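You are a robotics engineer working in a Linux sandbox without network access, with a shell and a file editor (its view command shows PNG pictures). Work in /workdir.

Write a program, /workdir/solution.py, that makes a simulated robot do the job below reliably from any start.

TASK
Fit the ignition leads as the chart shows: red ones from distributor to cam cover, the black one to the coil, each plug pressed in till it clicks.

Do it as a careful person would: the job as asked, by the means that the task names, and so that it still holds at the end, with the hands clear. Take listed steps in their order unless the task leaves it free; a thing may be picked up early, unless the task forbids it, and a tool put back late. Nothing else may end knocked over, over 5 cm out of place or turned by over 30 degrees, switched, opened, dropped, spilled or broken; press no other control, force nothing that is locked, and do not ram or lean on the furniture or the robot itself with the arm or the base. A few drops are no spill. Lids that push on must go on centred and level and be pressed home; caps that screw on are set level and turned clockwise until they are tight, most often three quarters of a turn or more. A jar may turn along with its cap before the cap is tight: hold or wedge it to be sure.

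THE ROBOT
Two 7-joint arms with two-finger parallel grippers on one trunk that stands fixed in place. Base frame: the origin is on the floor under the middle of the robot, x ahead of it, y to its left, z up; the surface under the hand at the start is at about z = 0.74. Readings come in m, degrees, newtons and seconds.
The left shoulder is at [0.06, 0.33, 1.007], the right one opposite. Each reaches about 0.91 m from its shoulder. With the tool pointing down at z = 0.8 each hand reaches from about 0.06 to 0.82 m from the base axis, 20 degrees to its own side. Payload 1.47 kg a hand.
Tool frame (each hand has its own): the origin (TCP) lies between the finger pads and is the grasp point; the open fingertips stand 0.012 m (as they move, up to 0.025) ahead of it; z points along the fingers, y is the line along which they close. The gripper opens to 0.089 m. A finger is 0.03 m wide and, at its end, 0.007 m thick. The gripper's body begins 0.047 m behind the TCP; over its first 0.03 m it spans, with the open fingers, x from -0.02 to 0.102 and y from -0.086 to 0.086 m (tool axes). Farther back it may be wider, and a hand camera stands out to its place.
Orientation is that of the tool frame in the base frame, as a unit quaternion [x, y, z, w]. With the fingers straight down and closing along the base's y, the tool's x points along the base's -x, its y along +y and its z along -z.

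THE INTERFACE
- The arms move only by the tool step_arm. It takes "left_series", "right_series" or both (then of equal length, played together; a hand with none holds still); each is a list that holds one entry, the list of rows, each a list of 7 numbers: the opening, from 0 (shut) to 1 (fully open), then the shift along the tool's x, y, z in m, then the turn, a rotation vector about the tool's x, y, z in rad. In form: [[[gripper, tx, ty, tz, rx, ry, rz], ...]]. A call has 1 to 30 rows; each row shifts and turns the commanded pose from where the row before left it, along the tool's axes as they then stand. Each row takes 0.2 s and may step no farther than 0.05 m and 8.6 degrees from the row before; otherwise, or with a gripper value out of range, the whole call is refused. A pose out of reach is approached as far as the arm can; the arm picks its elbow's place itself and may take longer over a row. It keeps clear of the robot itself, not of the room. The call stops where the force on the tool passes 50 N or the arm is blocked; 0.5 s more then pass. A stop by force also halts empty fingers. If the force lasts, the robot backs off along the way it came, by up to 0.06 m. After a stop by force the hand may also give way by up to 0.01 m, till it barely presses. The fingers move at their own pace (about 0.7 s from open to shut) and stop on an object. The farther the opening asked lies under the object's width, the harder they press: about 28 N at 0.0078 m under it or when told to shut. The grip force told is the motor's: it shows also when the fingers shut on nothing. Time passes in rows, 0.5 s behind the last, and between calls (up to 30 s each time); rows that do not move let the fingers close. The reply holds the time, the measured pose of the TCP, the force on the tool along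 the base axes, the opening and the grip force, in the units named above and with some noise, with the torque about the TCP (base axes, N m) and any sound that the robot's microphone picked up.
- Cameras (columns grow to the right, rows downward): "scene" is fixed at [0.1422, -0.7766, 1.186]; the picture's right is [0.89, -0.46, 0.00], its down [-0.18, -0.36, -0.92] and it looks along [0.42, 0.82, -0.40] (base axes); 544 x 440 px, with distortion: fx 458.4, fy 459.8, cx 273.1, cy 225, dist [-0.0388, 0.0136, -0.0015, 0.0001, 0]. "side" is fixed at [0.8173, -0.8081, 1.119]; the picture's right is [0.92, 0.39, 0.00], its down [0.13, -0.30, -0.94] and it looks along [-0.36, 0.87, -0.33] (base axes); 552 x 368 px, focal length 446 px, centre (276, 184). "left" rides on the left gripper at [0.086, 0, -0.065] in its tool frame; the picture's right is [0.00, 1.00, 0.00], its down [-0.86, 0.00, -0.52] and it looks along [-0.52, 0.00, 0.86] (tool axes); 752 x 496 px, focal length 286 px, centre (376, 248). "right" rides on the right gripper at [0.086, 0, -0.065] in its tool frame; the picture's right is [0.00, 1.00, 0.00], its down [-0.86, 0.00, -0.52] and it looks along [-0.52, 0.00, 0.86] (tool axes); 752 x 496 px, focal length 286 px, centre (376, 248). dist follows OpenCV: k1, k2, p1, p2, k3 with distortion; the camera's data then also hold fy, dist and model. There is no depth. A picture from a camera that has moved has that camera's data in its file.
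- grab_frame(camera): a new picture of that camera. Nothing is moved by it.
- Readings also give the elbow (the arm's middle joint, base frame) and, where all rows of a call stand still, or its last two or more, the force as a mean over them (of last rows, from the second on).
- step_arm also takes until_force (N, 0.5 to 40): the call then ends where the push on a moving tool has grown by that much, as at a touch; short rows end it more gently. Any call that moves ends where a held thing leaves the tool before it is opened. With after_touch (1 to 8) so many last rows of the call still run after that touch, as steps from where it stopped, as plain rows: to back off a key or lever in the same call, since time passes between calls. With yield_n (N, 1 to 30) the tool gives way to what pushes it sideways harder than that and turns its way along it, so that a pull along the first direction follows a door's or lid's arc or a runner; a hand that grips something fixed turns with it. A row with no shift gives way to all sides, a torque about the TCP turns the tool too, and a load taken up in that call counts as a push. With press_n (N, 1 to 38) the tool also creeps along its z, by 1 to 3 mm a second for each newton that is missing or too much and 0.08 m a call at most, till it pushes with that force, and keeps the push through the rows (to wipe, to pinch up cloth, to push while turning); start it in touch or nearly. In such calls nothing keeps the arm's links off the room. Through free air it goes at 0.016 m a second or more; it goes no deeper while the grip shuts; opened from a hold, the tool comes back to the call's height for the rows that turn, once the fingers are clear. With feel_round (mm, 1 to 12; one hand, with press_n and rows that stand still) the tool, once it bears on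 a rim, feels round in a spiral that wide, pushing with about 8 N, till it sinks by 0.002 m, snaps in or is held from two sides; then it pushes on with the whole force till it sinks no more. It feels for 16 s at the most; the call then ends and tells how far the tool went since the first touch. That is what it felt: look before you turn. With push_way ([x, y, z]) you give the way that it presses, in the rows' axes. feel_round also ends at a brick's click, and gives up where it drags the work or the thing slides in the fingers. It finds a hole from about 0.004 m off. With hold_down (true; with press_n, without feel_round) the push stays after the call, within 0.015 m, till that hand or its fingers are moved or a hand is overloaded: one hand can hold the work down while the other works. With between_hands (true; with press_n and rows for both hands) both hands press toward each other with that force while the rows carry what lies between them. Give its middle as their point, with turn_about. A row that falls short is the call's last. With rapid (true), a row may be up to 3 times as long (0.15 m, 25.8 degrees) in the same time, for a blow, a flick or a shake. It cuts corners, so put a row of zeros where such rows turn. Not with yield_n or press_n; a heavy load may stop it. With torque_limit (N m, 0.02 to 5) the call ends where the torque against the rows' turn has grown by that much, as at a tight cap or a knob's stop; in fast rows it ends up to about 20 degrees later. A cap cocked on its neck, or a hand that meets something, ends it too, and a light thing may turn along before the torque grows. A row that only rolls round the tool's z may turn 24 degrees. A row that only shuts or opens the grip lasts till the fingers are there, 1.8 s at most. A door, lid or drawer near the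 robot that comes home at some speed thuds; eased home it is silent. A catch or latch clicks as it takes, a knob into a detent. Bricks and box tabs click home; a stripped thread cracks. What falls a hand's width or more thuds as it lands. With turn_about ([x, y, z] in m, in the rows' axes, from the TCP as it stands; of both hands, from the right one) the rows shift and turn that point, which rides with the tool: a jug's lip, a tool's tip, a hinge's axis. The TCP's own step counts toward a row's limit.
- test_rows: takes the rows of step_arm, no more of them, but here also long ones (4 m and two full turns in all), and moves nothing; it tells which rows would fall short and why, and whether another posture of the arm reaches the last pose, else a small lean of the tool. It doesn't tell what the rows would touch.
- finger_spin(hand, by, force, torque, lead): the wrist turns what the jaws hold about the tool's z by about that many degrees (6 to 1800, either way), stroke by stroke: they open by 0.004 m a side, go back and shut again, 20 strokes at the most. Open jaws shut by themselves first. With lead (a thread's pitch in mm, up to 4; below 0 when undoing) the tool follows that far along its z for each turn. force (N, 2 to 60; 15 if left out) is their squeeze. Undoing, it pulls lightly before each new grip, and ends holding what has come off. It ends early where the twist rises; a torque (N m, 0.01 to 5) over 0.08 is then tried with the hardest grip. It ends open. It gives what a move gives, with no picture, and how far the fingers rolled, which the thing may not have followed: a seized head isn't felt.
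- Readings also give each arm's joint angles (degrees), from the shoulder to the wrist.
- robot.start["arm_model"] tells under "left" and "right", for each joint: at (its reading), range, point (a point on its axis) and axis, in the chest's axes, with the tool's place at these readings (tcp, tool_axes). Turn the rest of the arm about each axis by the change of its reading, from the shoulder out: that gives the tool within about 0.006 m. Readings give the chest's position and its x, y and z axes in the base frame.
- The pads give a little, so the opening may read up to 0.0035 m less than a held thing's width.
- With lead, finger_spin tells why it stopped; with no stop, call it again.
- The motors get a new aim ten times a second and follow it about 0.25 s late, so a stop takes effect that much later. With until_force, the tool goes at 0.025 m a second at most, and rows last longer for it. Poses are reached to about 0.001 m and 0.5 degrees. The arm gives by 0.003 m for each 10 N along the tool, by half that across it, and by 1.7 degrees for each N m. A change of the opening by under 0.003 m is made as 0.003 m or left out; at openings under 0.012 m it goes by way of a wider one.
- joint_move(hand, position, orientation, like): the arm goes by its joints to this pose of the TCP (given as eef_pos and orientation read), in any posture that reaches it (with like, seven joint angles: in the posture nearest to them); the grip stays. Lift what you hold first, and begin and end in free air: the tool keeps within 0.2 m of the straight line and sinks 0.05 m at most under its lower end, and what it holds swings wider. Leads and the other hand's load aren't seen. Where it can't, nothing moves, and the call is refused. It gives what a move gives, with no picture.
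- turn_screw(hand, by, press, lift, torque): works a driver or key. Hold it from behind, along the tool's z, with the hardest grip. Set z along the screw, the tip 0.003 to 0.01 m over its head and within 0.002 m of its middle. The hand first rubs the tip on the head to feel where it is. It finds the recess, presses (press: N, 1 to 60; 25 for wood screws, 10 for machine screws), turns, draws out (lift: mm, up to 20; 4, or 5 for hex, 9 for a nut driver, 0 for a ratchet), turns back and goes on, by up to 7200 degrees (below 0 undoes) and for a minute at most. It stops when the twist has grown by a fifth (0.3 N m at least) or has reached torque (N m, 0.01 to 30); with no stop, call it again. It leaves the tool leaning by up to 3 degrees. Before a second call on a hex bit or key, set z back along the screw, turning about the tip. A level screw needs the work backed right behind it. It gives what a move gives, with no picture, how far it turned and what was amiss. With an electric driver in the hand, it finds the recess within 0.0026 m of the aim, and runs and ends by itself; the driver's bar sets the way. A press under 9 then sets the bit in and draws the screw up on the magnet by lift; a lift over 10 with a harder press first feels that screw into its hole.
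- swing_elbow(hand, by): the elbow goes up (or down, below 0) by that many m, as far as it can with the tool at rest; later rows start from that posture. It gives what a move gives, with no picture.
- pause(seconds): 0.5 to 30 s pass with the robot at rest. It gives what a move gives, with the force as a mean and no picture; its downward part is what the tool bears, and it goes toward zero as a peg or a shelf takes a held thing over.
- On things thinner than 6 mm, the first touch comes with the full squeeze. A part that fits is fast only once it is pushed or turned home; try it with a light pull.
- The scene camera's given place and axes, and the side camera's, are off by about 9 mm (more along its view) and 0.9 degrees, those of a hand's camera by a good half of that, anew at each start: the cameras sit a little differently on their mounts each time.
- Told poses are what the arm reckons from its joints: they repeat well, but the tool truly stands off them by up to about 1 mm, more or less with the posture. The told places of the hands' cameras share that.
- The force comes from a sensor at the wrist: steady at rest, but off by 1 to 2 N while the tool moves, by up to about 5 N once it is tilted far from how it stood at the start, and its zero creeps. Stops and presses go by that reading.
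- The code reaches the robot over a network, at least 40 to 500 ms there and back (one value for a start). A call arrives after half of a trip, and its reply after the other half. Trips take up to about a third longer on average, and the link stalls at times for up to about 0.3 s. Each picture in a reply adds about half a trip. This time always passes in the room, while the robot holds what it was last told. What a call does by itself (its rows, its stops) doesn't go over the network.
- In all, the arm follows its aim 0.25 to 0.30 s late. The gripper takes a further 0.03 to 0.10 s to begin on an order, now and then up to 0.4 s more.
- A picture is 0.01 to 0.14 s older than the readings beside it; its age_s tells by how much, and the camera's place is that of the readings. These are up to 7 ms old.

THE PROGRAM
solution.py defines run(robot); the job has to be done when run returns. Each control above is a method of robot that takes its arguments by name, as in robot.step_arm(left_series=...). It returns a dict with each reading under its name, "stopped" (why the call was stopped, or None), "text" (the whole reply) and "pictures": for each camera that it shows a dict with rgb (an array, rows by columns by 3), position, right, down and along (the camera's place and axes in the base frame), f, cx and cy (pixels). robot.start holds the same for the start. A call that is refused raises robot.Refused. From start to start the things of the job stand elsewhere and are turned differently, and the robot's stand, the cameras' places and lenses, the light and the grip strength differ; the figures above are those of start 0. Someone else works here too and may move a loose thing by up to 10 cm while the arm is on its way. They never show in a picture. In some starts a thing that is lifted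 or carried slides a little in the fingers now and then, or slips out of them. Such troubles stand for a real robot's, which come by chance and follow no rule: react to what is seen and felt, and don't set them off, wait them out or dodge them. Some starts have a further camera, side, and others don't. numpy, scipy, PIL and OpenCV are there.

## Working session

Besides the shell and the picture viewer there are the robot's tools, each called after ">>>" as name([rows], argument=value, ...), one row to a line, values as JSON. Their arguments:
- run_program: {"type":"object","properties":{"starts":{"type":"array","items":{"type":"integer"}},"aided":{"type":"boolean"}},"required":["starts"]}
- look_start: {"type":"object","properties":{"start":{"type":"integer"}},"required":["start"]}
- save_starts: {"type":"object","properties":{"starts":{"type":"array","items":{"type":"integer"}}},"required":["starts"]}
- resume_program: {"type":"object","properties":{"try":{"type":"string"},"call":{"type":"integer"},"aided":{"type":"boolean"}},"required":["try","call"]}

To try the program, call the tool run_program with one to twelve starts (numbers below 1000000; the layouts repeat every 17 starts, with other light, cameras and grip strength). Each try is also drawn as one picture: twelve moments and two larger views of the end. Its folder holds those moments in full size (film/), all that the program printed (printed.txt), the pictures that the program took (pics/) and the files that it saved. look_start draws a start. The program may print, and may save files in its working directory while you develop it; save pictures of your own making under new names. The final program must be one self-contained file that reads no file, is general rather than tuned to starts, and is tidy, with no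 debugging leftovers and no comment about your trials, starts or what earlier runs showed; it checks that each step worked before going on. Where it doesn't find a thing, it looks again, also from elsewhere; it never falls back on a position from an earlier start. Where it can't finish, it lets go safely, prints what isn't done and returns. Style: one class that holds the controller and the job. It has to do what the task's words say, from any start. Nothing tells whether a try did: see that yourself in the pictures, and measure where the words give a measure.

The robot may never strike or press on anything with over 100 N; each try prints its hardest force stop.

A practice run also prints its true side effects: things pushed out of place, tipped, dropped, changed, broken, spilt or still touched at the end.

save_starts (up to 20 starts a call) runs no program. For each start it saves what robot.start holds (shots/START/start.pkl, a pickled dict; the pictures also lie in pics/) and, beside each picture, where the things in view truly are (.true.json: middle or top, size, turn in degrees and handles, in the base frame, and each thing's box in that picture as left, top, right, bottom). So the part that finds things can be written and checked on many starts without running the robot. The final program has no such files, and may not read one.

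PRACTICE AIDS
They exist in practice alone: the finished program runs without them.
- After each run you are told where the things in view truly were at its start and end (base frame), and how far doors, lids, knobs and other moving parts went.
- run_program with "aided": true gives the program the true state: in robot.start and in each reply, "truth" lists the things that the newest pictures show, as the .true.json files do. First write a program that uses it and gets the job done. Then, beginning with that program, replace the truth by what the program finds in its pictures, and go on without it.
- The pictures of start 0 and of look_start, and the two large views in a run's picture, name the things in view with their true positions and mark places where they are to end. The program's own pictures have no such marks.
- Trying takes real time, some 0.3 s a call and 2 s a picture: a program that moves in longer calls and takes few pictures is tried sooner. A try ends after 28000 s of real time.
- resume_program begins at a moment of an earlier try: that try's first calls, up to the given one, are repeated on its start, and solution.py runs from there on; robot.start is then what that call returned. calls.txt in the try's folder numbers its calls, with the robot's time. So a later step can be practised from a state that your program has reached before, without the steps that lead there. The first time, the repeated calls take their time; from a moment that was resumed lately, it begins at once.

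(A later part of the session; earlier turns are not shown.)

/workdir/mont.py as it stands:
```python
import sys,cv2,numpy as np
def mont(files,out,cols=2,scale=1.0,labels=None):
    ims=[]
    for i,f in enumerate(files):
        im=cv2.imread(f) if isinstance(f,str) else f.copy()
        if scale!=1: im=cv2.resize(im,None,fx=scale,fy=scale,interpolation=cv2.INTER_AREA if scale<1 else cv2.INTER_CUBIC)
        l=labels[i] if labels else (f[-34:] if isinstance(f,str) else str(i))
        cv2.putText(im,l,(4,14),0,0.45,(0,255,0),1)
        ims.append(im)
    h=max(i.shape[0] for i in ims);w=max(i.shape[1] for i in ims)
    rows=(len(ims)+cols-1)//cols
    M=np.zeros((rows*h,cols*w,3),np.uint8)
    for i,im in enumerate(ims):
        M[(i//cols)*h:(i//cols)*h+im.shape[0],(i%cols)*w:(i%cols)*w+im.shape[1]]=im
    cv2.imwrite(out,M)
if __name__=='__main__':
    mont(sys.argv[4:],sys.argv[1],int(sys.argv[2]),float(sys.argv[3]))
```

View /workdir/v/s1.png

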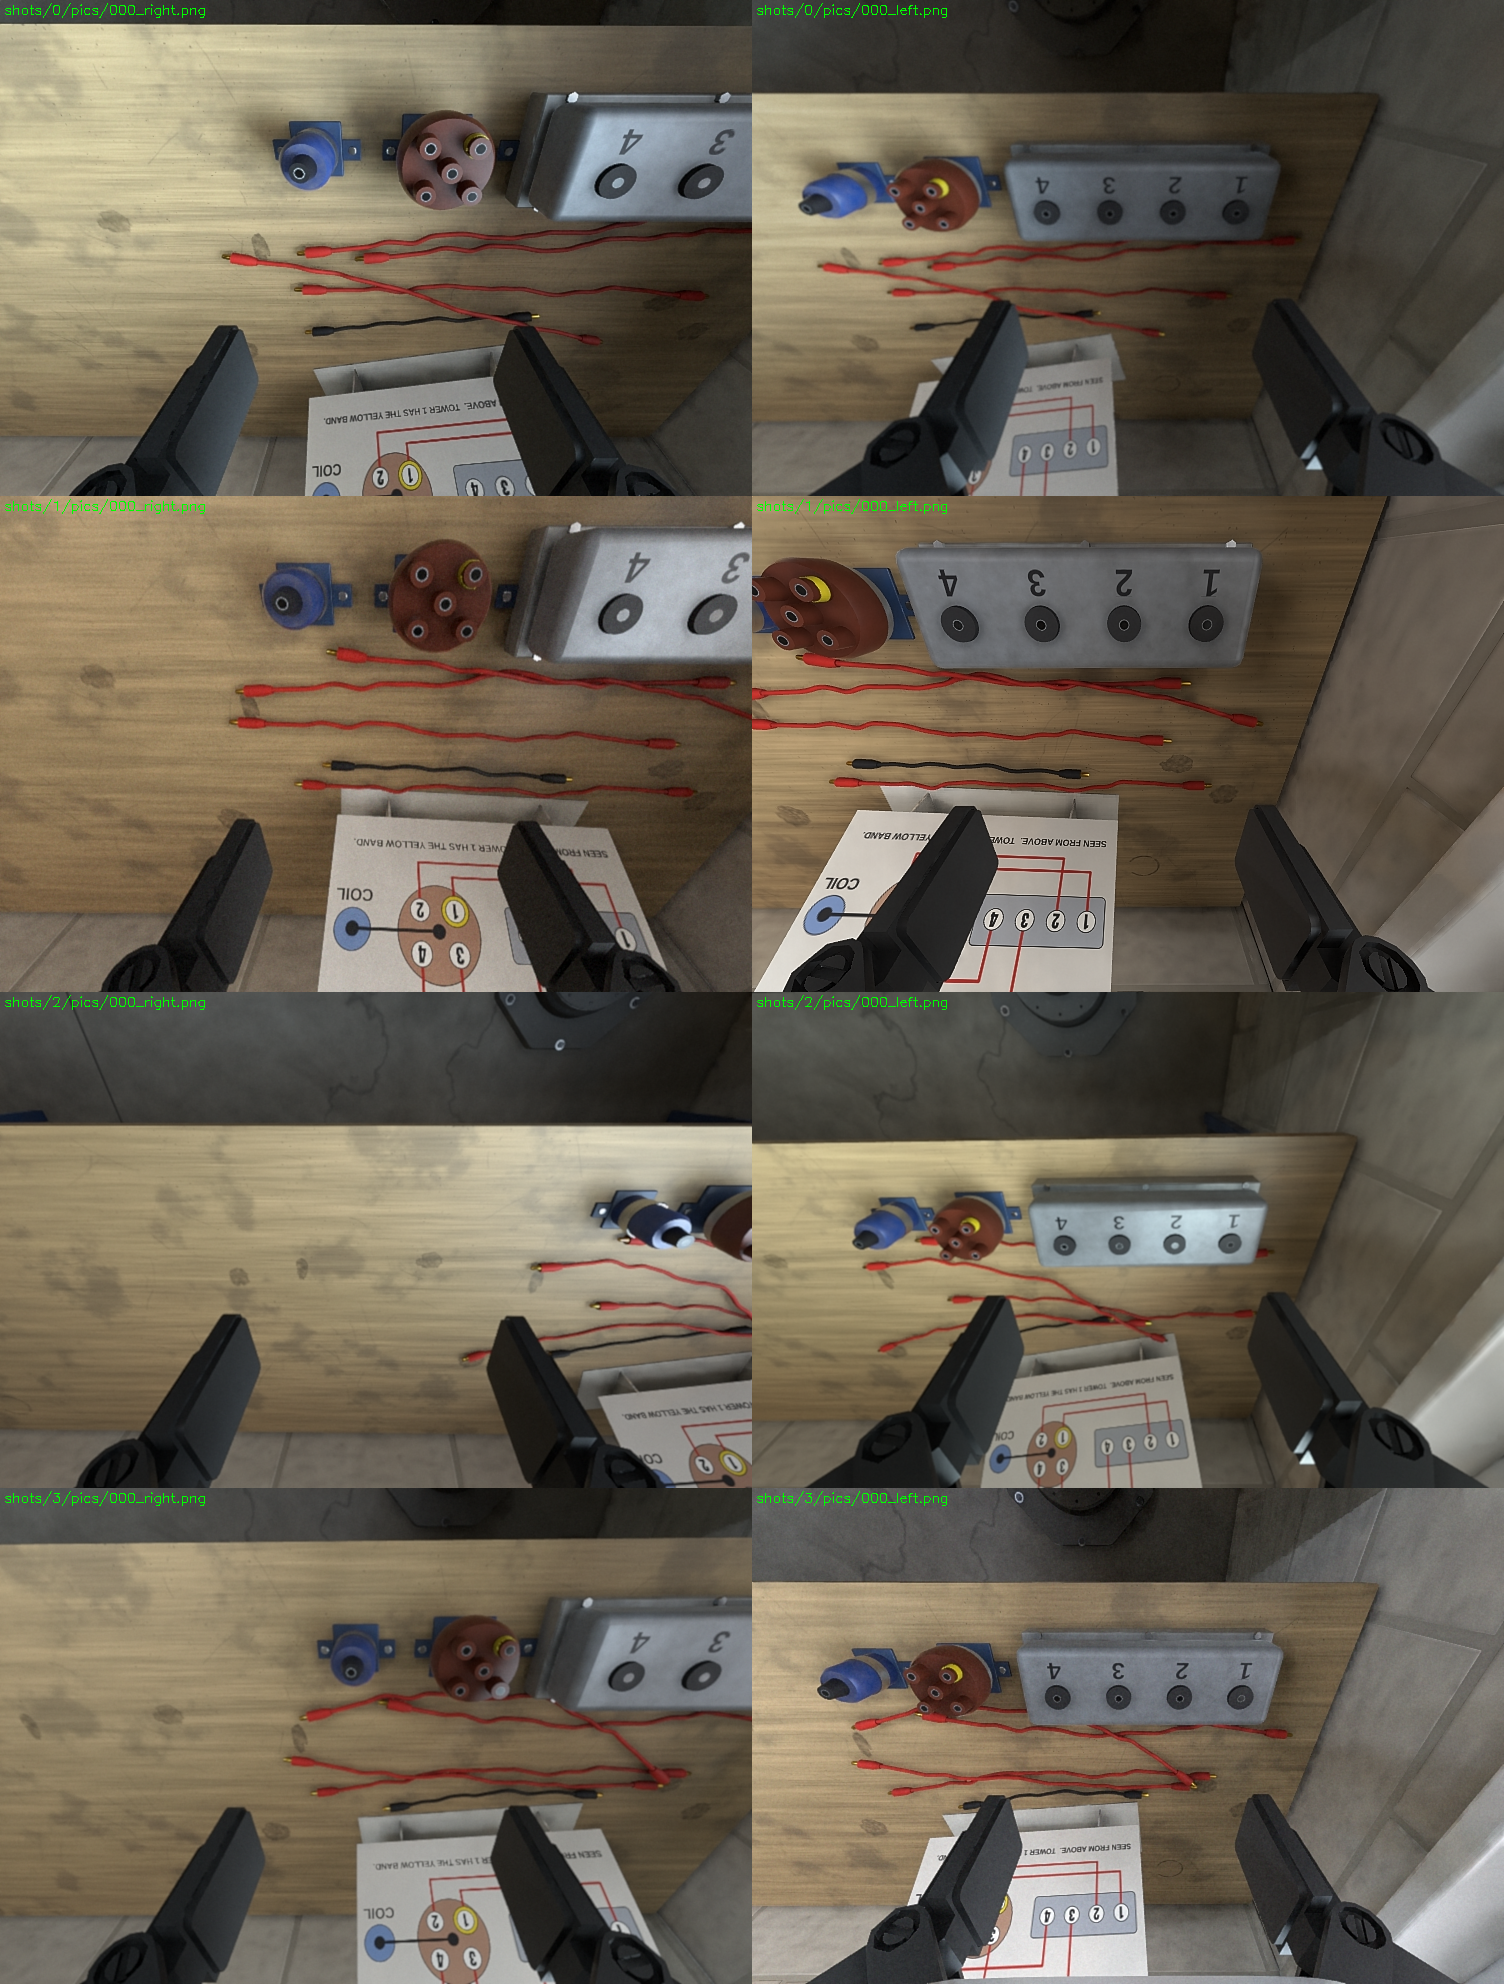

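```bash
cd /workdir; mkdir -p dev; cat > dev/base.py <<'E'
import numpy as np, cv2, pickle, time, os, sys
from scipy.spatial.transform import Rotation as Rot
np.set_printoptions(precision=4,suppress=True,linewidth=200)
def unit(v):
    v=np.asarray(v,float); return v/np.linalg.norm(v)
CAM_P=np.array([0.086,0,-0.065]); 
CAM_R=np.array([[0,1,0],[-0.857,0,-0.515],[-0.515,0,0.857]]).T
def look(campos,target,down):
    a=unit(np.array(target)-np.array(campos)); d=unit(np.array(down)-a*(a@np.array(down))); r=np.cross(d,a)
    R=np.array([r,d,a]).T@CAM_R.T
    R=Rot.from_matrix(R).as_matrix()
    return np.array(campos)-R@CAM_P,R
class B:
    def __init__(s,robot):
        s.r=robot; s.last=robot.start; s.g={h:min(1,robot.start[h+'_opening']/0.089) for h in('left','right')}; s.n=0
    def pose(s,h):
        return np.array(s.last[h+'_eef_pos']),Rot.from_quat(s.last[h+'_orientation']).as_matrix()
    def rows(s,h,p,R,g=None,step=0.04,ang=7.5,frm=None):
        p0,R0=frm or s.pose(h); g=s.g[h] if g is None else g
        rv=Rot.from_matrix(R0.T@R).as_rotvec()
        n=max(1,int(np.ceil(max(np.linalg.norm(p-p0)/step,np.degrees(np.linalg.norm(rv))/ang))))
        out=[]
        for i in range(n):
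            Ri=R0@Rot.from_rotvec(rv*i/n).as_matrix()
            out.append([float(g),*map(float,Ri.T@(p-p0)/n),*map(float,rv/n)])
        return out
    def play(s,h,rows,**k):
        for i in range(0,len(rows),30):
            s.last=s.r.step_arm(**{h+'_series':[rows[i:i+30]]},**k)
            if s.last['stopped']: print('STOP',h,s.last['stopped']); break
        s.g[h]=rows[-1][0]
        return s.last
    def move(s,h,p,R=None,g=None,step=0.04,ang=7.5,**k):
        p=np.array(p,float); R=s.pose(h)[1] if R is None else R
        s.play(h,s.rows(h,p,R,g,step,ang),**k)
        q,Q=s.pose(h); print('move',h,p,'err',(q-p)*1000,round(np.degrees(Rot.from_matrix(Q.T@R).magnitude()),2),s.last[h+'_joint angles'],'F',s.last[h+'_force'],'t',s.last['time'])
        return s.last
    def grip(s,h,g):
        return s.play(h,[[g,0,0,0,0,0,0]])
    def snap(s,c,name=None):
        r=s.r.grab_frame(camera=c); p=r['pictures'][c]; s.n+=1
        d=dict(p); d['read']={k:v for k,v in r.items() if k!='pictures'}
        pickle.dump(d,open(f'snap_{name or s.n}.pkl','wb'))
        cv2.imwrite(f'snap_{name or s.n}.png',p['rgb'][...,::-1])
        return p
E
cat > dev/e1.py <<'E'
def run(robot):
    b=B(robot); print(os.getcwd(),os.listdir('.'),os.path.exists('/workdir/dev'),sys.version, [a for a in dir(robot) if a[0]!='_'])
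    t=time.time()
    b.move('left',[0.36,0.3,1.1])
    print(b.last['text']); print(list(b.last['pictures']),time.time()-t)
    b.move('right',*look([0.33,-0.10,1.0],[0.42,-0.10,0.83],[1,0,0]));b.snap('right')
    print(time.time()-t)
    b.move('right',*look([0.42,-0.10,1.02],[0.42,-0.10,0.83],[1,0,0]));b.snap('right')
    b.move('right',*look([0.42,-0.2,1.02],[0.42,-0.2,0.83],[1,0,0]));b.snap('right')
    b.move('right',*look([0.29,-0.12,0.92],[0.42,-0.12,0.85],[0,0,-1]));b.snap('right')
    b.move('right',[0.45,-0.2,1.0],Rot.from_quat([0,1,0,0]).as_matrix())
    b.move('right',*look([0.53,-0.3,0.87],[0.58,-0.3,0.748],[1,0,0]));b.snap('right')
    b.move('right',[0.45,-0.3,1.0],Rot.from_quat([0,1,0,0]).as_matrix())
    b.move('left',*look([0.42,0.12,1.05],[0.42,0.12,0.83],[1,0,0]));b.snap('left')
    b.move('left',*look([0.42,0.26,1.05],[0.42,0.26,0.83],[1,0,0]));b.snap('left')
    b.move('left',*look([0.30,0.19,0.95],[0.42,0.19,0.85],[1,0,0]));b.snap('left')
    print(time.time()-t)
    print(b.last['text'])
E
cat dev/base.py dev/e1.py > solution.py
```

```text
(no output)
```

>>> run_program(starts=[0], aided=true)

```text
start 0: the program ran to its end; ended at 29 s after 19 calls; force stops 0; side effects: none; picture: runs/002_start0/film.png
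truly, at the start (base frame, m): red ignition lead middle [0.649, -0.08, 0.755]; red plug middle [0.743, 0.207, 0.749], turned 164.0 degrees; red plug middle [0.575, -0.374, 0.748], turned -12.0 degrees; red ignition lead middle [0.547, 0.122, 0.744]; red plug middle [0.521, 0.424, 0.748], turned -2.0 degrees; red plug middle [0.572, -0.18, 0.748], turned 2.0 degrees; red ignition lead middle [0.532, 0.038, 0.744]; red plug middle [0.5, 0.339, 0.748], turned -141.0 degrees; red plug middle [0.562, -0.263, 0.748], turned -2.0 degrees; red ignition lead middle [0.634, 0.027, 0.744]; red plug middle [0.641, 0.329, 0.748], turned 175.0 degrees; red plug middle [0.632, -0.277, 0.748], turned 0.0 degrees; black ignition lead middle [0.705, -0.1, 0.744]; black plug middle [0.688, 0.072, 0.748], turned -174.0 degrees; black plug middle [0.724, -0.272, 0.748], turned 4.0 degrees
truly, at the end (base frame, m): red ignition lead middle [0.649, -0.08, 0.755]; red plug middle [0.743, 0.207, 0.749], turned 164.0 degrees; red plug middle [0.575, -0.374, 0.748], turned -12.0 degrees; red ignition lead middle [0.547, 0.122, 0.744]; red plug middle [0.521, 0.424, 0.748], turned -2.0 degrees; red plug middle [0.572, -0.18, 0.748], turned 2.0 degrees; red ignition lead middle [0.532, 0.038, 0.744]; red plug middle [0.5, 0.339, 0.748], turned -141.0 degrees; red plug middle [0.562, -0.263, 0.748], turned -2.0 degrees; red ignition lead middle [0.634, 0.027, 0.744]; red plug middle [0.641, 0.329, 0.748], turned 175.0 degrees; red plug middle [0.632, -0.277, 0.748], turned 0.0 degrees; black ignition lead middle [0.705, -0.1, 0.744]; black plug middle [0.688, 0.072, 0.748], turned -174.0 degrees; black plug middle [0.724, -0.272, 0.748], turned 4.0 degrees
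0, 119.6, -19.3, 78.5, -139.9]
right_elbow: [0.086, -0.4289, 1.2861]
left joints allow a turn about the tool's z of: [90.0, -360.0]
chest position: [-0.0, -0.0002, 1.0071]
chest axes: [[1.0, 0.0001, 0.0], [-0.0001, 1.0, 0.0], [0.0, 0.0, 1.0]]
[] 1.7919023036956787
move right [ 0.4124 -0.1     0.9304] err [ 0.248 -1.    -0.336] 0.19 [89.7, -8.6, -55.7, 128.0, -6.3, 59.8, -142.3] F [0.2, -0.1, -0.1] t 3.3
4.926256895065308
move right [ 0.4602 -0.1     0.92  ] err [-0.9336  1.6     0.3113] 0.29 [63.9, 34.5, -52.7, 91.1, 31.8, 99.7, -174.8] F [-0.5, 0.5, -0.1] t 5.3
move right [ 0.4602 -0.2     0.92  ] err [ 0.4664 -0.9     0.3113] 0.15 [41.2, 20.9, -31.8, 100.6, 15.1, 93.0, -175.3] F [-0.5, 0.2, -0.1] t 7.2
move right [ 0.359  -0.12    0.8372] err [ 45.9177 -36.9     37.6398] 81.11 [-98.4, 73.0, 71.3, 168.4, -29.8, -2.3, -106.7] F [0.5, -0.4, 1.0] t 13.2
move right [ 0.45 -0.2   1.  ] err [-0.2 -0.3 -0.6] 0.28 [-77.8, 42.7, 114.6, 121.9, -38.4, 81.5, -129.1] F [0.0, 0.0, -0.1] t 17.2
move right [ 0.6052 -0.3     0.7927] err [0.6451 0.8    0.9835] 0.11 [-46.3, 58.5, 66.7, 95.9, -52.8, 74.2, -145.7] F [0.0, 0.4, 0.1] t 19.4
move right [ 0.45 -0.3   1.  ] err [-1.  -0.5 -0.2] 0.36 [-95.8, 46.0, 119.1, 125.9, -39.6, 82.5, -141.4] F [0.0, 0.5, 0.5] t 22.0
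move left [0.4602 0.12   0.95  ] err [ 0.9664  0.2    -0.0887] 0.38 [48.2, 24.8, -32.9, 90.7, 20.2, 98.9, -168.2] F [0.1, 0.0, 0.4] t 24.2
move left [0.4602 0.26   0.95  ] err [-1.0336 -0.7    -0.4887] 0.33 [17.9, 14.6, -11.6, 101.2, 6.1, 95.4, -175.5] F [0.2, -0.6, 0.4] t 26.3
move left [0.4026 0.19   0.9169] err [-0.4877  0.2    -0.1826] 0.47 [22.0, -27.0, 3.2, 157.1, -11.9, 33.4, -145.9] F [-0.3, 0.1, -0.1] t 28.9
40.34054899215698
time: 28.9
left_eef_pos: [0.4021, 0.1902, 0.9167]
left_orientation: [-0.001, 0.987, 0.001, 0.163]
left_force: [-0.3, 0.1, -0.1]
left_moment: [0.0, -0.05, 0.0]
left_opening: 0.0888
left_gripper_force: 0.1
left_joint angles: [22.0, -27.0, 3.2, 157.1, -11.9, 33.4, -145.9]
left_elbow: [-0.0209, 0.3601, 1.292]
right_eef_pos: [0.4493, -0.3006, 0.9997]
right_orientation: [-0.001, 1.0, 0.001, 0.001]
right_force: [0.0, 0.0, 0.3]
right_moment: [0.01, 0.0, 0.0]
right_opening: 0.0888
right_gripper_force: 0.1
right_joint angles: [-95.5, 46.0, 118.8, 125.6, -39.4, 82.8, -141.5]
right_elbow: [0.0869, -0.527, 1.2289]
left joints allow a turn about the tool's z of: [70.0, -360.0]
chest position: [-0.0001, -0.0002, 1.0071]
chest axes: [[1.0, 0.0001, 0.0001], [-0.0001, 1.0, 0.0], [-0.0001, 0.0, 1.0]]
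```

```bash
cd /workdir; ls runs/002_start0 runs/002_start0/*/; head -c 600 runs/002_start0/printed.txt; cat runs/002_start0/calls.txt; python3 mont.py v/s1.png 2 1 runs/002_start0/snap_{1,2,3,4,5,6,7,8}.png
```

```text
runs/002_start0:
calls.txt
film
film.png
pics
printed.txt
snap_1.pkl
snap_1.png
snap_2.pkl
snap_2.png
snap_3.pkl
snap_3.png
snap_4.pkl
snap_4.png
snap_5.pkl
snap_5.png
snap_6.pkl
snap_6.png
snap_7.pkl
snap_7.png
snap_8.pkl
snap_8.png
solution.py

runs/002_start0/film/:
00_0s.png
01_0s.png
02_5s.png
03_5s.png
04_13s.png
05_13s.png
06_19s.png
07_19s.png
08_24s.png
09_24s.png
10_29s.png
11_29s.png

runs/002_start0/pics/:
000_left.json
000_left.png
000_right.json
000_right.png
000_scene.json
000_scene.png
000_side.json
000_side.png
003_right.json
003_right.png
006_right.json
006_right.png
008_right.json
008_right.png
011_right.json
011_right.png
015_right.json
015_right.png
018_left.json
018_left.png
021_left.json
021_left.png
023_left.json
023_left.png
/workdir/runs/002_start0 ['.link', 'solution.py', 'printed.txt', 'pics'] True 3.13.15 (main, Aug  5 2026, 12:25:43) [GCC 15.3.0] ['Refused', 'start']
move left [0.36 0.3  1.1 ] err [-0.2  0.2 -0.3] 0.11 [45.9, -39.5, -26.2, 124.9, -16.3, 91.5, -155.3] F [0.0, 0.2, -0.2] t 1.7
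time: 1.7
left_eef_pos: [0.3598, 0.3002, 1.0997]
left_orientation: [-0.001, 1.0, -0.001, 0.0]
left_force: [0.0, 0.2, -0.2]
left_moment: [-0.02, -0.01, 0.01]
left_opening: 0.0888
left_gripper_force: 0.0
left_joint angles: [45.9, -39.5, -26.2, 124.9, -16.3, 91.5, -155.3]
left_elbow: [-0.0279, 0.454, 1.263]
right_eef_pos: [01 1.7 s step_arm
2 3.3 s step_arm
3 3.5 s grab_frame
4 5.3 s step_arm
5 5.6 s grab_frame
6 7.2 s step_arm
7 7.4 s grab_frame
8 13.2 s step_arm
9 13.4 s grab_frame
10 17.2 s step_arm
11 19.4 s step_arm
12 19.6 s grab_frame
13 22.0 s step_arm
14 24.2 s step_arm
15 24.5 s grab_frame
16 26.3 s step_arm
17 26.5 s grab_frame
18 28.9 s step_arm
19 29.1 s grab_frame
```

View /workdir/v/s1.png

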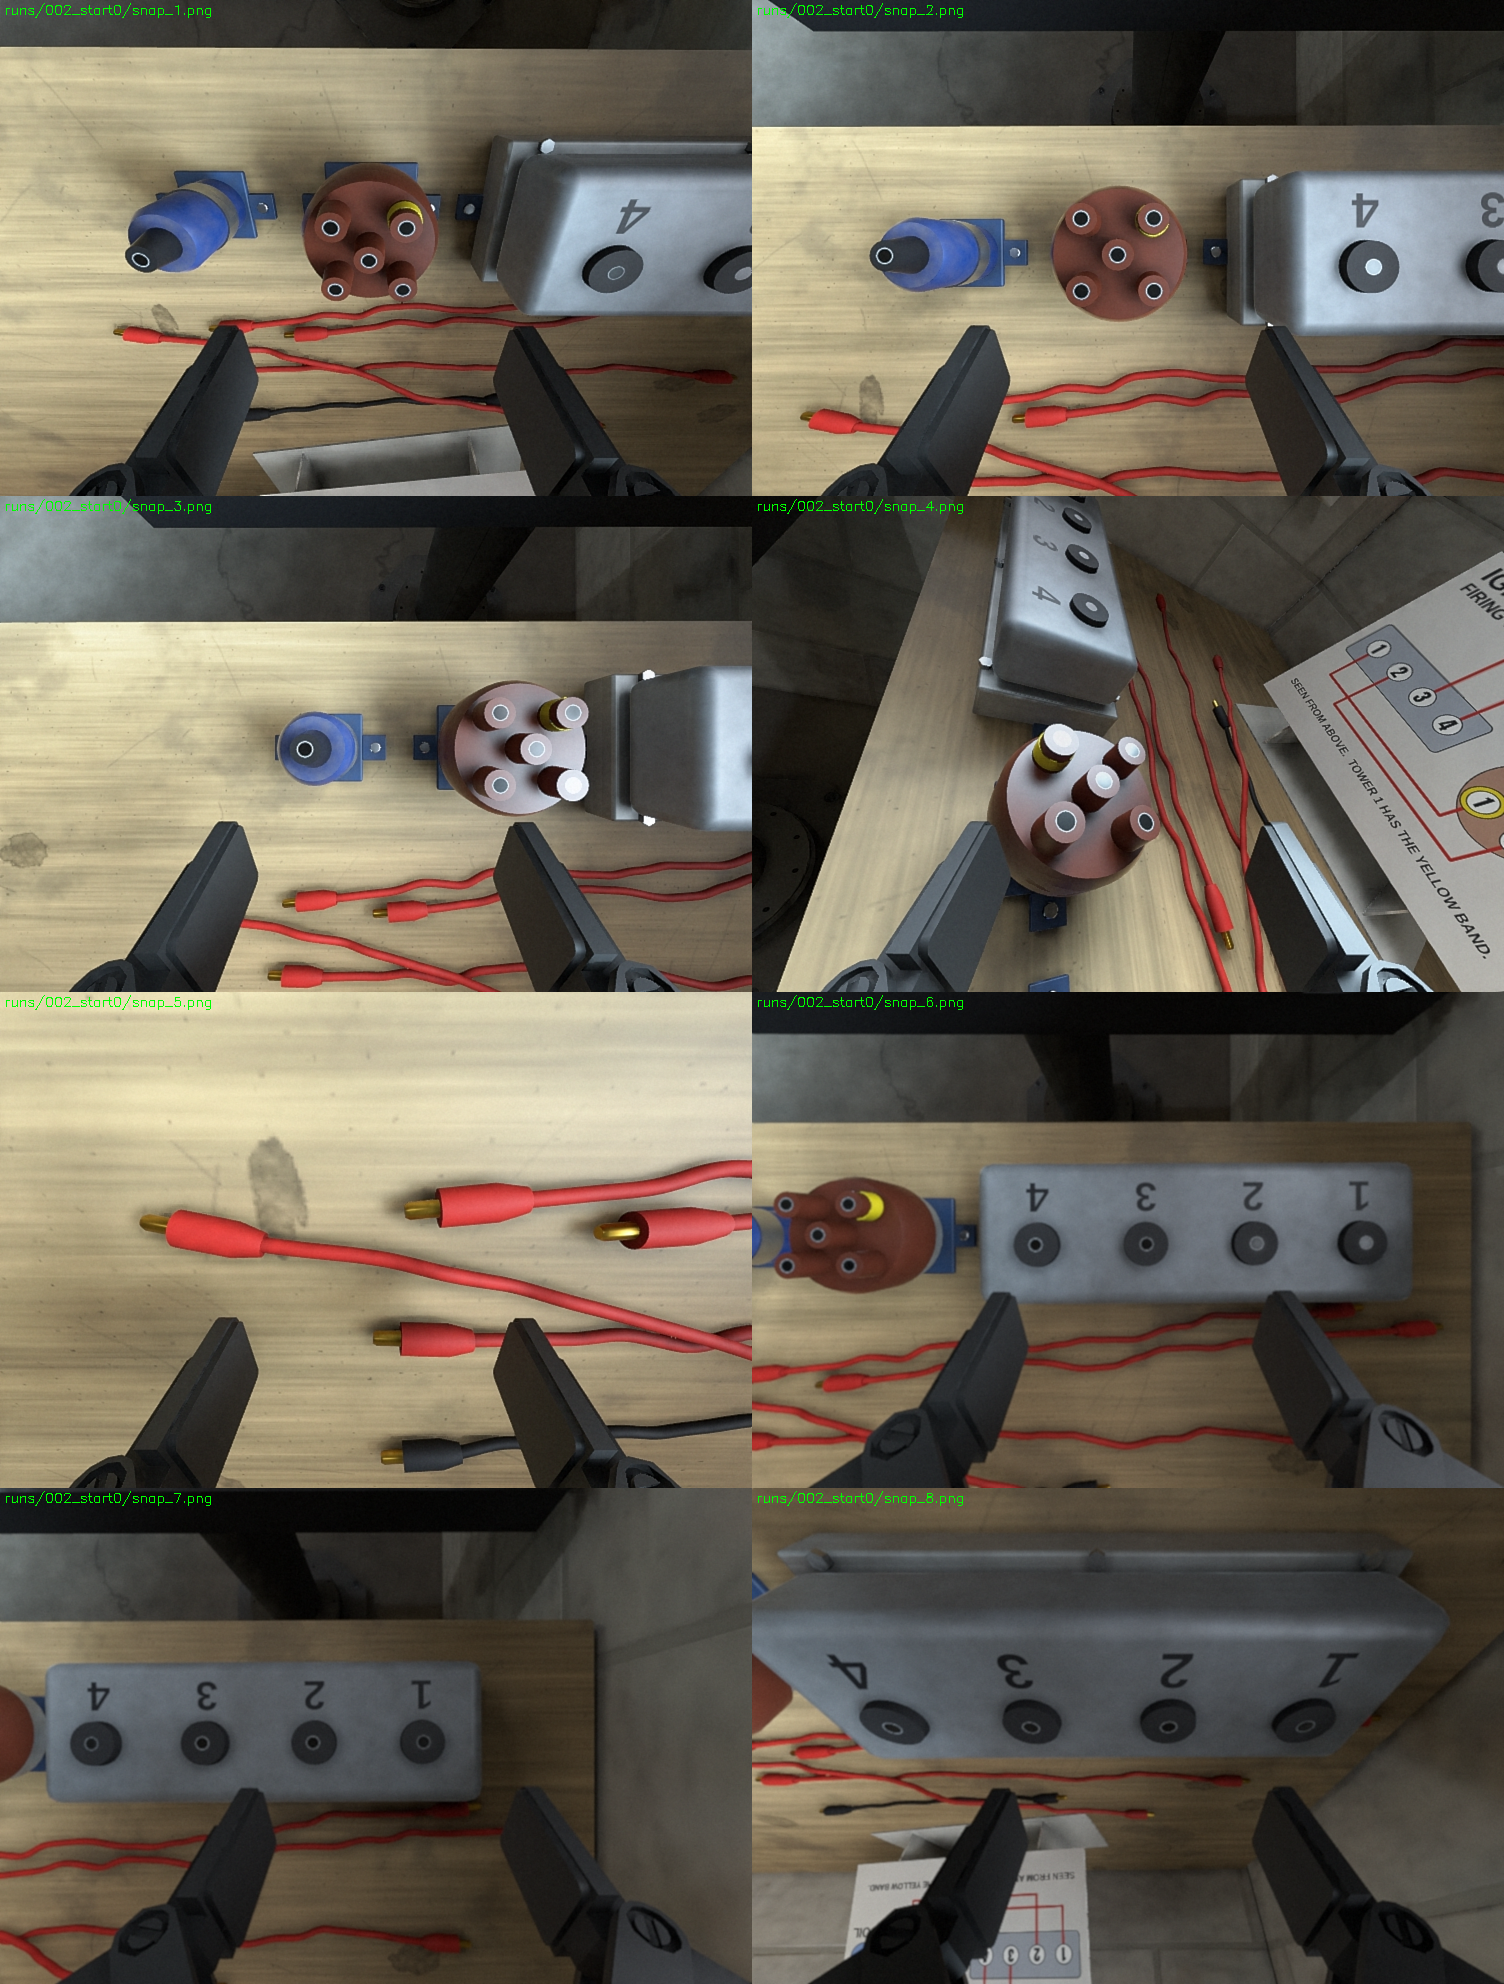

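View /workdir/runs/002_start0/film.png

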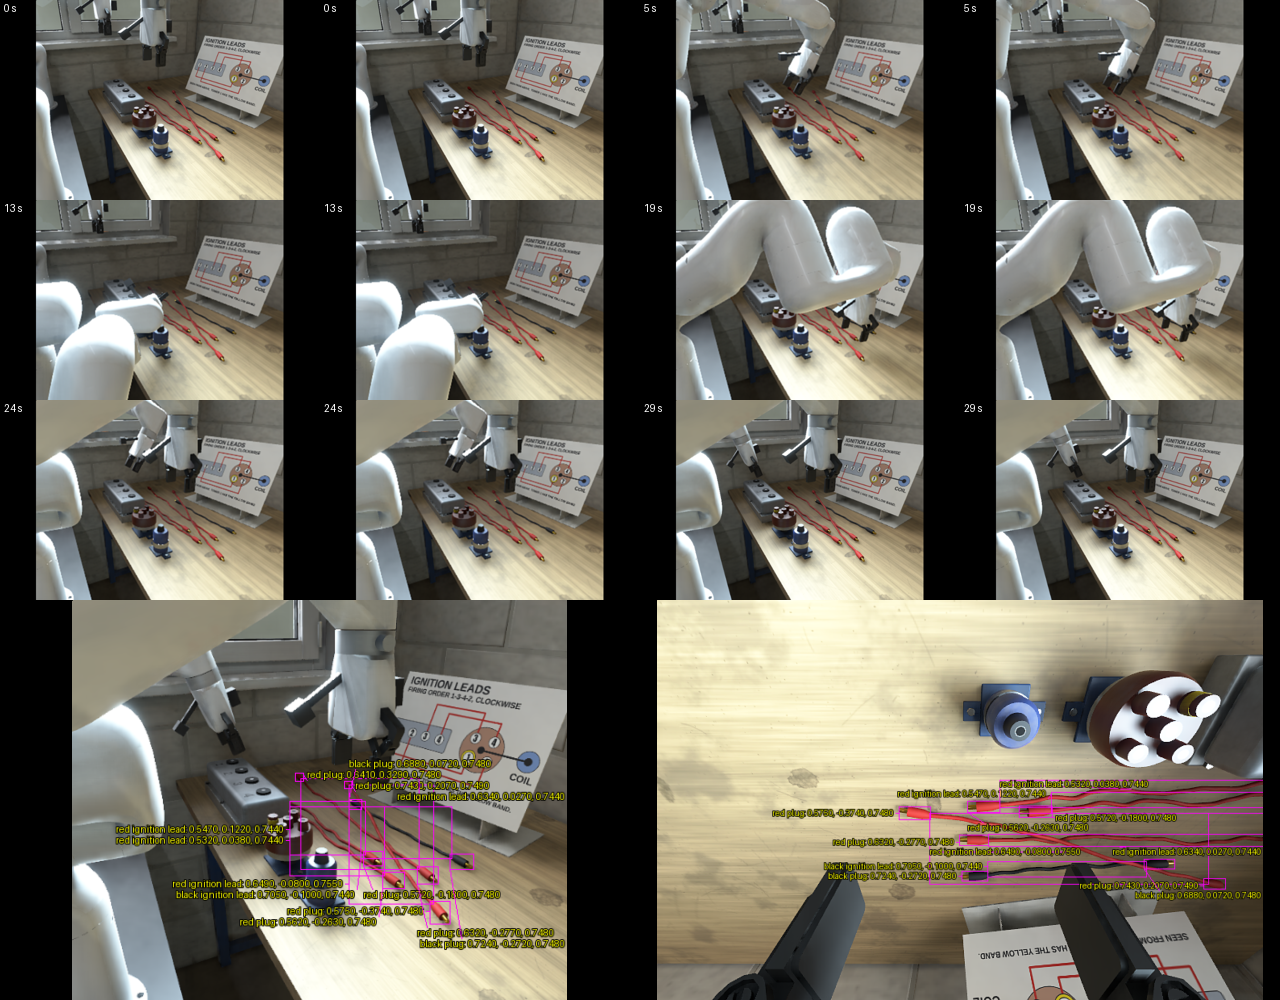

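```bash
cd /workdir; cat > dev/tri.py <<'E'
import pickle,numpy as np
from scipy.optimize import least_squares
from scipy.spatial.transform import Rotation as Rot
np.set_printoptions(precision=4,suppress=True,linewidth=200)
S={i:pickle.load(open(f'runs/002_start0/snap_{i}.pkl','rb')) for i in range(1,9)}
obs={1:dict(coil=(140,260),T2=(331,228),T1=(406,228),C=(369,261),T4=(335,290),T3=(402,290),S4=(616,272),b4=(547,146),f=(469,208),f2=(262,207)),
2:dict(coil=(132,255),T2=(329,218),T1=(401,218),C=(365,255),T4=(329,291),T3=(402,291),S4=(621,267),f=(463,252),f2=(263,252)),
3:dict(coil=(305,253),T2=(500,217),T1=(573,217),C=(537,253),T4=(500,289),T3=(573,289),f2=(375,251),b4=(648,179)),
4:dict(T1=(309,243),T3=(379,254),C=(351,284),T2=(314,324),T4=(393,325),S4=(339,110),S3=(332,62),b4=(233,165)),
6:dict(T2=(34,212),T1=(96,212),C=(65,243),T4=(34,273),T3=(97,273),S4=(283,252),S3=(394,251),S2=(504,251),S1=(614,250),f=(212,243)),
7:dict(S4=(91,255),S3=(201,255),S2=(312,254),S1=(423,253)),
8:dict(S4=(140,240),S3=(278,239),S2=(416,239),S1=(553,238))}
names=sorted({k for o in obs.values() for k in o})
def proj(p,d,X):
    R=np.array([p['right'],p['down'],p['along']]).T
    c=p['position']+R@d[:3]; R=R@Rot.from_rotvec(d[3:]).as_matrix()
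    q=R.T@(X-c); return np.array([p['cx'],p['cy']])+p['f']*q[:2]/q[2]
def res(x):
    r=[]
    for i,o in obs.items():
        d=x[:6] if i<6 else x[6:12]
        for k,u in o.items():
            j=names.index(k); r+=list(proj(S[i],d,x[12+3*j:15+3*j])-u)
    return np.r_[r,x[:12]/np.array([.004]*3+[.008]*3+[.004]*3+[.008]*3)*.4]
x=least_squares(res,np.r_[np.zeros(12),np.tile([.42,0,.83],len(names))]).x
print(x[:6],x[6:12],res(x).std())
for j,k in enumerate(names): print(k,x[12+3*j:15+3*j])
def back(i,u,z):
    p=S[i];d=x[:6] if i<6 else x[6:12]
    R=np.array([p['right'],p['down'],p['along']]).T
    c=p['position']+R@d[:3]; R=R@Rot.from_rotvec(d[3:]).as_matrix()
    v=R@np.array([(u[0]-p['cx'])/p['f'],(u[1]-p['cy'])/p['f'],1]); return c+v*(z-c[2])/v[2]
for u in [(373,346),(401,346),(474,346),(440,330),(440,364),(385,338),(385,353),(520,335),(520,353)]: print(u,back(5,u,.748))
print('cover top',[back(6,u,.825) for u in [(228,250),(660,250),(440,171),(440,311)]])
print('disc',[back(6,u,.832) for u in [(371,251),(417,251)]])
print('table',back(7,(594,133),.74),back(7,(600,400),.74))
print('dist',[back(2,u,.83) for u in [(300,255),(435,255),(385,218),(417,218)]])
print('flange',[back(2,u,.76) for u in [(476,181),(476,322)]])
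for i in S: 
    p=S[i]; h='right' if i<6 else 'left'; Rt=Rot.from_quat(p['read'][h+'_orientation']).as_matrix(); print(Rt.T@(p['position']-p['read'][h+'_eef_pos']),Rt.T@p['along'],Rt.T@p['right'],p['age_s'])
E
python3 dev/tri.py; python3 - <<'E'
import cv2
im=cv2.imread('/workdir/runs/002_start0/snap_5.png')[170:496,330:752]
im2=cv2.imread('/workdir/runs/002_start0/snap_2.png')[170:333,280:702]
import numpy as np
cv2.imwrite('/workdir/v/s1.png',cv2.resize(np.vstack([im,im2]),None,fx=2.5,fy=2.5,interpolation=cv2.INTER_CUBIC))
E
```

```text
[ 0.0003 -0.0024  0.0076  0.0041  0.0001 -0.0019] [-0.0032  0.0082  0.0012  0.0192  0.0081  0.0024] 1.2757689176906686
C [ 0.4198 -0.1044  0.8405]
S1 [0.4267 0.2912 0.8417]
S2 [0.4271 0.2111 0.8417]
S3 [0.4277 0.1306 0.8401]
S4 [0.4277 0.0505 0.8401]
T1 [ 0.3978 -0.0828  0.8405]
T2 [ 0.3979 -0.1262  0.8409]
T3 [ 0.4416 -0.0825  0.8399]
T4 [ 0.4414 -0.1263  0.8405]
b4 [0.3608 0.0185 0.7818]
coil [ 0.4193 -0.2435  0.8418]
f [ 0.4146 -0.0288  0.7804]
f2 [ 0.4186 -0.2023  0.7482]
(373, 346) [ 0.631  -0.3008  0.748 ]
(401, 346) [ 0.6309 -0.2866  0.748 ]
(474, 346) [ 0.6308 -0.2498  0.748 ]
(440, 330) [ 0.621  -0.2678  0.748 ]
(440, 364) [ 0.6426 -0.2659  0.748 ]
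(385, 338) [ 0.6259 -0.2948  0.748 ]
(385, 353) [ 0.6355 -0.2946  0.748 ]
(520, 335) [ 0.6239 -0.2279  0.748 ]
(520, 353) [ 0.6352 -0.2257  0.748 ]
cover top [array([0.4252, 0.0039, 0.825 ]), array([0.4271, 0.3425, 0.825 ]), array([0.3641, 0.1691, 0.825 ]), array([0.4736, 0.1681, 0.825 ])]
disc [array([0.4266, 0.1147, 0.832 ]), array([0.4268, 0.1495, 0.832 ])]
table [0.2971 0.4953 0.74  ] [0.5849 0.4963 0.74  ]
dist [array([ 0.4199, -0.1462,  0.83  ]), array([ 0.4203, -0.0601,  0.83  ]), array([ 0.3966, -0.0919,  0.83  ]), array([ 0.3967, -0.0715,  0.83  ])]
flange [array([ 0.3567, -0.0089,  0.76  ]), array([ 0.4812, -0.0096,  0.76  ])]Traceback (most recent call last):
  File "/workdir/dev/tri.py", line 40, in <module>
    p=S[i]; h='right' if i<6 else 'left'; Rt=Rot.from_quat(p['read'][h+'_orientation']).as_matrix(); print(Rt.T@(p['position']-p['read'][h+'_eef_pos']),Rt.T@p['along'],Rt.T@p['right'],p['age_s'])
                                                           ~~~~~~~~~^^^^^^^^^^^^^^^^^^
KeyError: 'right_orientation'
```

View /workdir/v/s1.png

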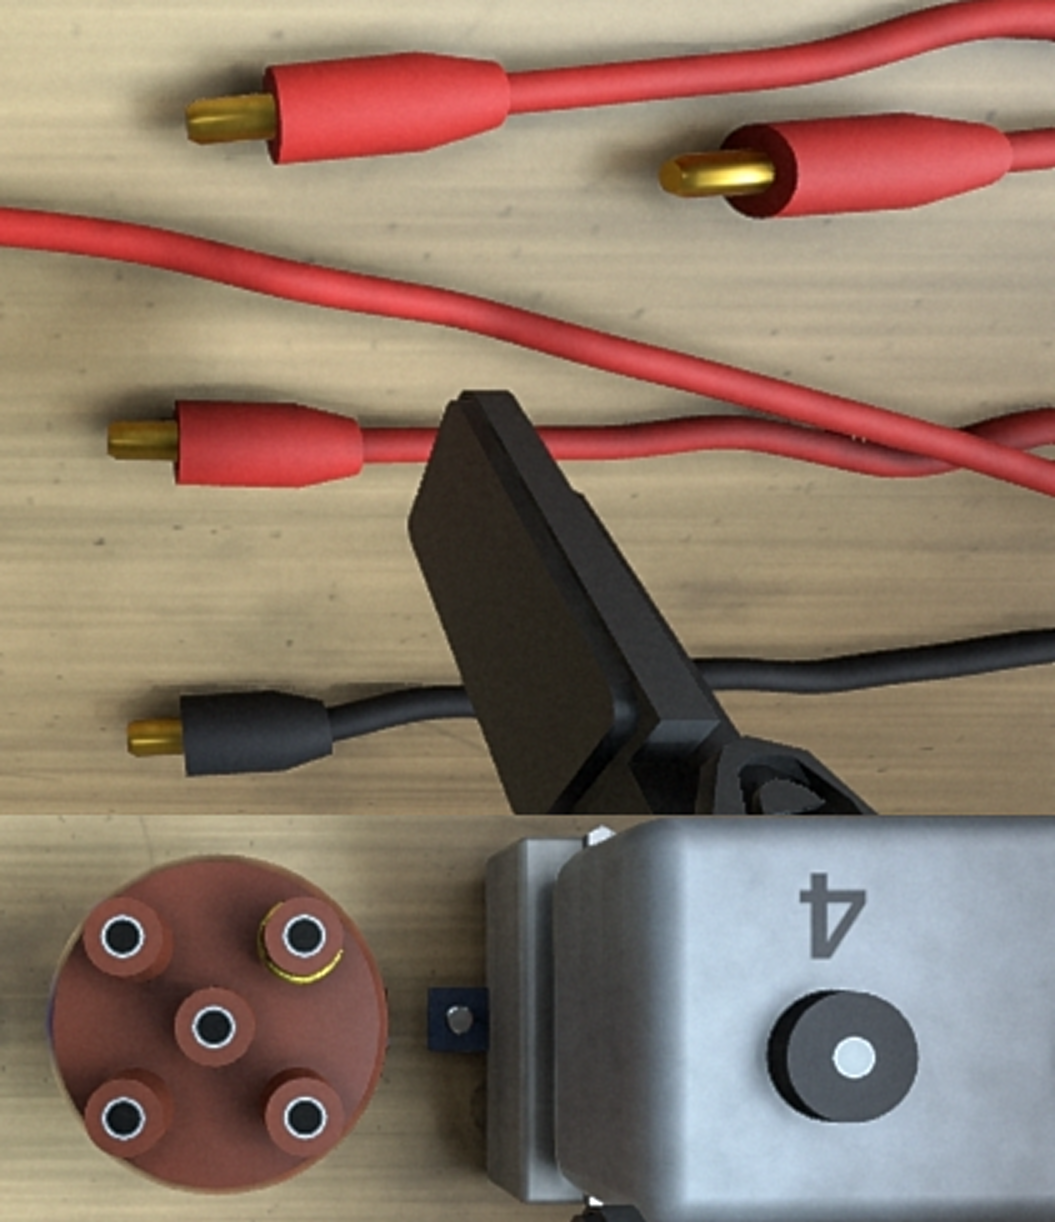

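```bash
cd /workdir; cat >> dev/base.py <<'E'
UP=np.array([0,0,1.])
def pickR(a,t):
    t=np.radians(t); a=unit(a); z=a*np.sin(t)-UP*np.cos(t); x=a*np.cos(t)+UP*np.sin(t); return np.array([x,np.cross(z,x),z]).T
def insR(hdeg,t):
    t=np.radians(t); h=np.array([np.cos(np.radians(hdeg)),np.sin(np.radians(hdeg)),0]); z=-UP*np.sin(t)+h*np.cos(t); x=-UP*np.cos(t)-h*np.sin(t); return np.array([x,np.cross(z,x),z]).T
DOWN=Rot.from_quat([0,1,0,0]).as_matrix()
E
cat > dev/e2.py <<'E'
def run(robot):
    b=B(robot)
    r=robot.grab_frame(camera='scene'); print({k:v for k,v in r.items() if k not in('pictures','truth')})
    t=55; a=unit([-0.21,-0.978,0]); c=np.array([0.575,-0.374,0.748]); sh=c+a*0.011
    R=pickR(a,t)
    corner=np.array([-0.015,0,0.0245]); low=np.array([0.015,0,0.0245])
    p=sh-a*0.001-a*(a@(R@low)); p[2]=0.741-(R@corner)[2]
    print(robot.test_rows(right_series=[b.rows('right',p+UP*0.1,R)]))
    b.move('right',p+UP*0.1,R,g=0.4); b.snap('right')
    b.move('left',*look([0.40,-0.10,0.95],[0.6,-0.25,0.85],[0,0,-1])) if 0 else None
    b.move('right',p+UP*0.012,R); b.snap('right')
    b.move('right',p-UP*0.006,R,step=0.003,until_force=4); print(b.last['text'])
    b.snap('side'); b.snap('scene')
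    q,_=b.pose('right'); b.move('right',q+UP*0.001,R)
    b.grip('right',0); print(b.last['text']); b.snap('right'); b.snap('side')
    b.move('right',q+UP*0.15,R); b.snap('right'); b.snap('side')
    b.move('right',[0.5,-0.2,0.97],insR(20,t)); b.snap('right'); b.snap('side'); b.snap('scene')
    b.move('left',*look([0.42,0.08,1.05],[0.5,-0.2,0.97],[0,0,-1])) if 0 else None
    print(b.last['text'])
E
cat dev/base.py dev/e2.py > solution.py
```

```text
(no output)
```

>>> run_program(starts=[0], aided=true)

```text
start 0: the program ran to its end; ended at 19 s after 21 calls; force stops 0; side effects: none; picture: runs/003_start0/film.png
truly, at the start (base frame, m): red ignition lead middle [0.649, -0.08, 0.755]; red plug middle [0.743, 0.207, 0.749], turned 164.0 degrees; red plug middle [0.575, -0.374, 0.748], turned -12.0 degrees; red ignition lead middle [0.547, 0.122, 0.744]; red plug middle [0.521, 0.424, 0.748], turned -2.0 degrees; red plug middle [0.572, -0.18, 0.748], turned 2.0 degrees; red ignition lead middle [0.532, 0.038, 0.744]; red plug middle [0.5, 0.339, 0.748], turned -141.0 degrees; red plug middle [0.562, -0.263, 0.748], turned -2.0 degrees; red ignition lead middle [0.634, 0.027, 0.744]; red plug middle [0.641, 0.329, 0.748], turned 175.0 degrees; red plug middle [0.632, -0.277, 0.748], turned 0.0 degrees; black ignition lead middle [0.705, -0.1, 0.744]; black plug middle [0.688, 0.072, 0.748], turned -174.0 degrees; black plug middle [0.724, -0.272, 0.748], turned 4.0 degrees
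truly, at the end (base frame, m): red ignition lead middle [0.649, -0.08, 0.755]; red plug middle [0.743, 0.207, 0.749], turned 164.0 degrees; red plug middle [0.575, -0.374, 0.748], turned -12.0 degrees; red ignition lead middle [0.547, 0.122, 0.744]; red plug middle [0.521, 0.424, 0.748], turned -2.0 degrees; red plug middle [0.572, -0.18, 0.748], turned 2.0 degrees; red ignition lead middle [0.532, 0.038, 0.744]; red plug middle [0.5, 0.339, 0.748], turned -141.0 degrees; red plug middle [0.562, -0.263, 0.748], turned -2.0 degrees; red ignition lead middle [0.634, 0.027, 0.744]; red plug middle [0.641, 0.329, 0.748], turned 175.0 degrees; red plug middle [0.632, -0.277, 0.748], turned 0.0 degrees; black ignition lead middle [0.705, -0.1, 0.744]; black plug middle [0.688, 0.072, 0.748], turned -174.0 degrees; black plug middle [0.724, -0.272, 0.748], turned 4.0 degrees; ignition chart middle [0.873, -0.074, 0.904], turned -79.0 degrees
_gripper_force: 0.0
right_joint angles: [147.2, -88.2, -70.7, 91.4, -93.3, 148.8, -175.4]
right_elbow: [0.3328, -0.4471, 1.0329]
right hand out of reach, approached as far as the arm can: row 3 (row 3: joint 7 at its end (1 is at the shoulder); short by 0.003 m and 1.0 degrees)
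right joints allow a turn about the tool's z of: [330.0, 0.0]
chest position: [-0.0, -0.0002, 1.0071]
chest axes: [[1.0, 0.0, 0.0], [0.0, 1.0, 0.0], [0.0, 0.0, 1.0]]
move right [ 0.5295 -0.3036  0.9126] err [-0.5 -1.  -1.9] 28.61 [147.3, -88.1, -71.1, 91.3, -93.2, 149.0, -175.4] F [-0.4, 0.4, 0.2] t 10.3
time: 11.7
left_eef_pos: [0.3592, 0.156, 1.1061]
left_orientation: [-0.001, 1.0, 0.0, 0.0]
left_force: [-0.1, 0.1, -0.2]
left_mean force: [-0.06, -0.09, -0.1]
left_moment: [-0.01, -0.03, 0.01]
left_opening: 0.0888
left_gripper_force: 0.1
left_joint angles: [52.9, -26.6, -17.0, 118.2, -7.5, 87.3, -142.0]
left_elbow: [0.0198, 0.4081, 1.2919]
right_eef_pos: [0.5291, -0.3045, 0.911]
right_orientation: [-0.401, 0.849, -0.213, -0.271]
right_force: [-0.5, 0.6, 0.2]
right_mean force: [-0.46, 0.45, 0.11]
right_moment: [-0.05, -0.06, 0.08]
right_opening: 0.0
right_gripper_force: 21.4
right_joint angles: [147.4, -88.1, -71.0, 90.9, -93.1, 149.0, -175.0]
right_elbow: [0.3332, -0.4461, 1.034]
right joints allow a turn about the tool's z of: [330.0, 0.0]
chest position: [-0.0, -0.0002, 1.0071]
chest axes: [[1.0, 0.0, 0.0], [0.0, 1.0, 0.0], [0.0, 0.0, 1.0]]
move right [ 0.5295 -0.3036  1.0616] err [  -0.8   -1.1 -149.3] 28.61 [146.3, -84.6, -74.1, 91.2, -89.7, 145.8, -175.4] F [-0.4, 0.4, 0.2] t 13.5
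move right [ 0.5  -0.2   0.97] err [0.7 0.3 0.2] 0.45 [109.2, -99.0, -61.9, 144.4, -99.6, 91.4, -131.0] F [0.3, -0.4, 0.5] t 17.4
time: 17.4
left_eef_pos: [0.3592, 0.1559, 1.1062]
left_orientation: [-0.001, 1.0, -0.001, 0.0]
left_force: [-0.2, 0.0, -0.1]
left_moment: [0.01, -0.04, 0.01]
left_opening: 0.0888
left_gripper_force: 0.1
left_joint angles: [52.9, -26.6, -17.0, 118.2, -7.5, 87.3, -142.0]
left_elbow: [0.0198, 0.4081, 1.2919]
right_eef_pos: [0.5007, -0.1997, 0.9702]
right_orientation: [-0.164, 0.94, 0.055, 0.294]
right_force: [0.3, -0.4, 0.5]
right_moment: [0.04, 0.04, 0.05]
right_opening: 0.0
right_gripper_force: 21.6
right_joint angles: [109.2, -99.0, -61.9, 144.4, -99.6, 91.4, -131.0]
right_elbow: [0.2, -0.592, 0.9859]
right joints allow a turn about the tool's z of: [310.0, -40.0]
chest position: [-0.0, -0.0003, 1.0071]
chest axes: [[1.0, 0.0, 0.0], [0.0, 1.0, 0.0001], [0.0, -0.0001, 1.0]]
```

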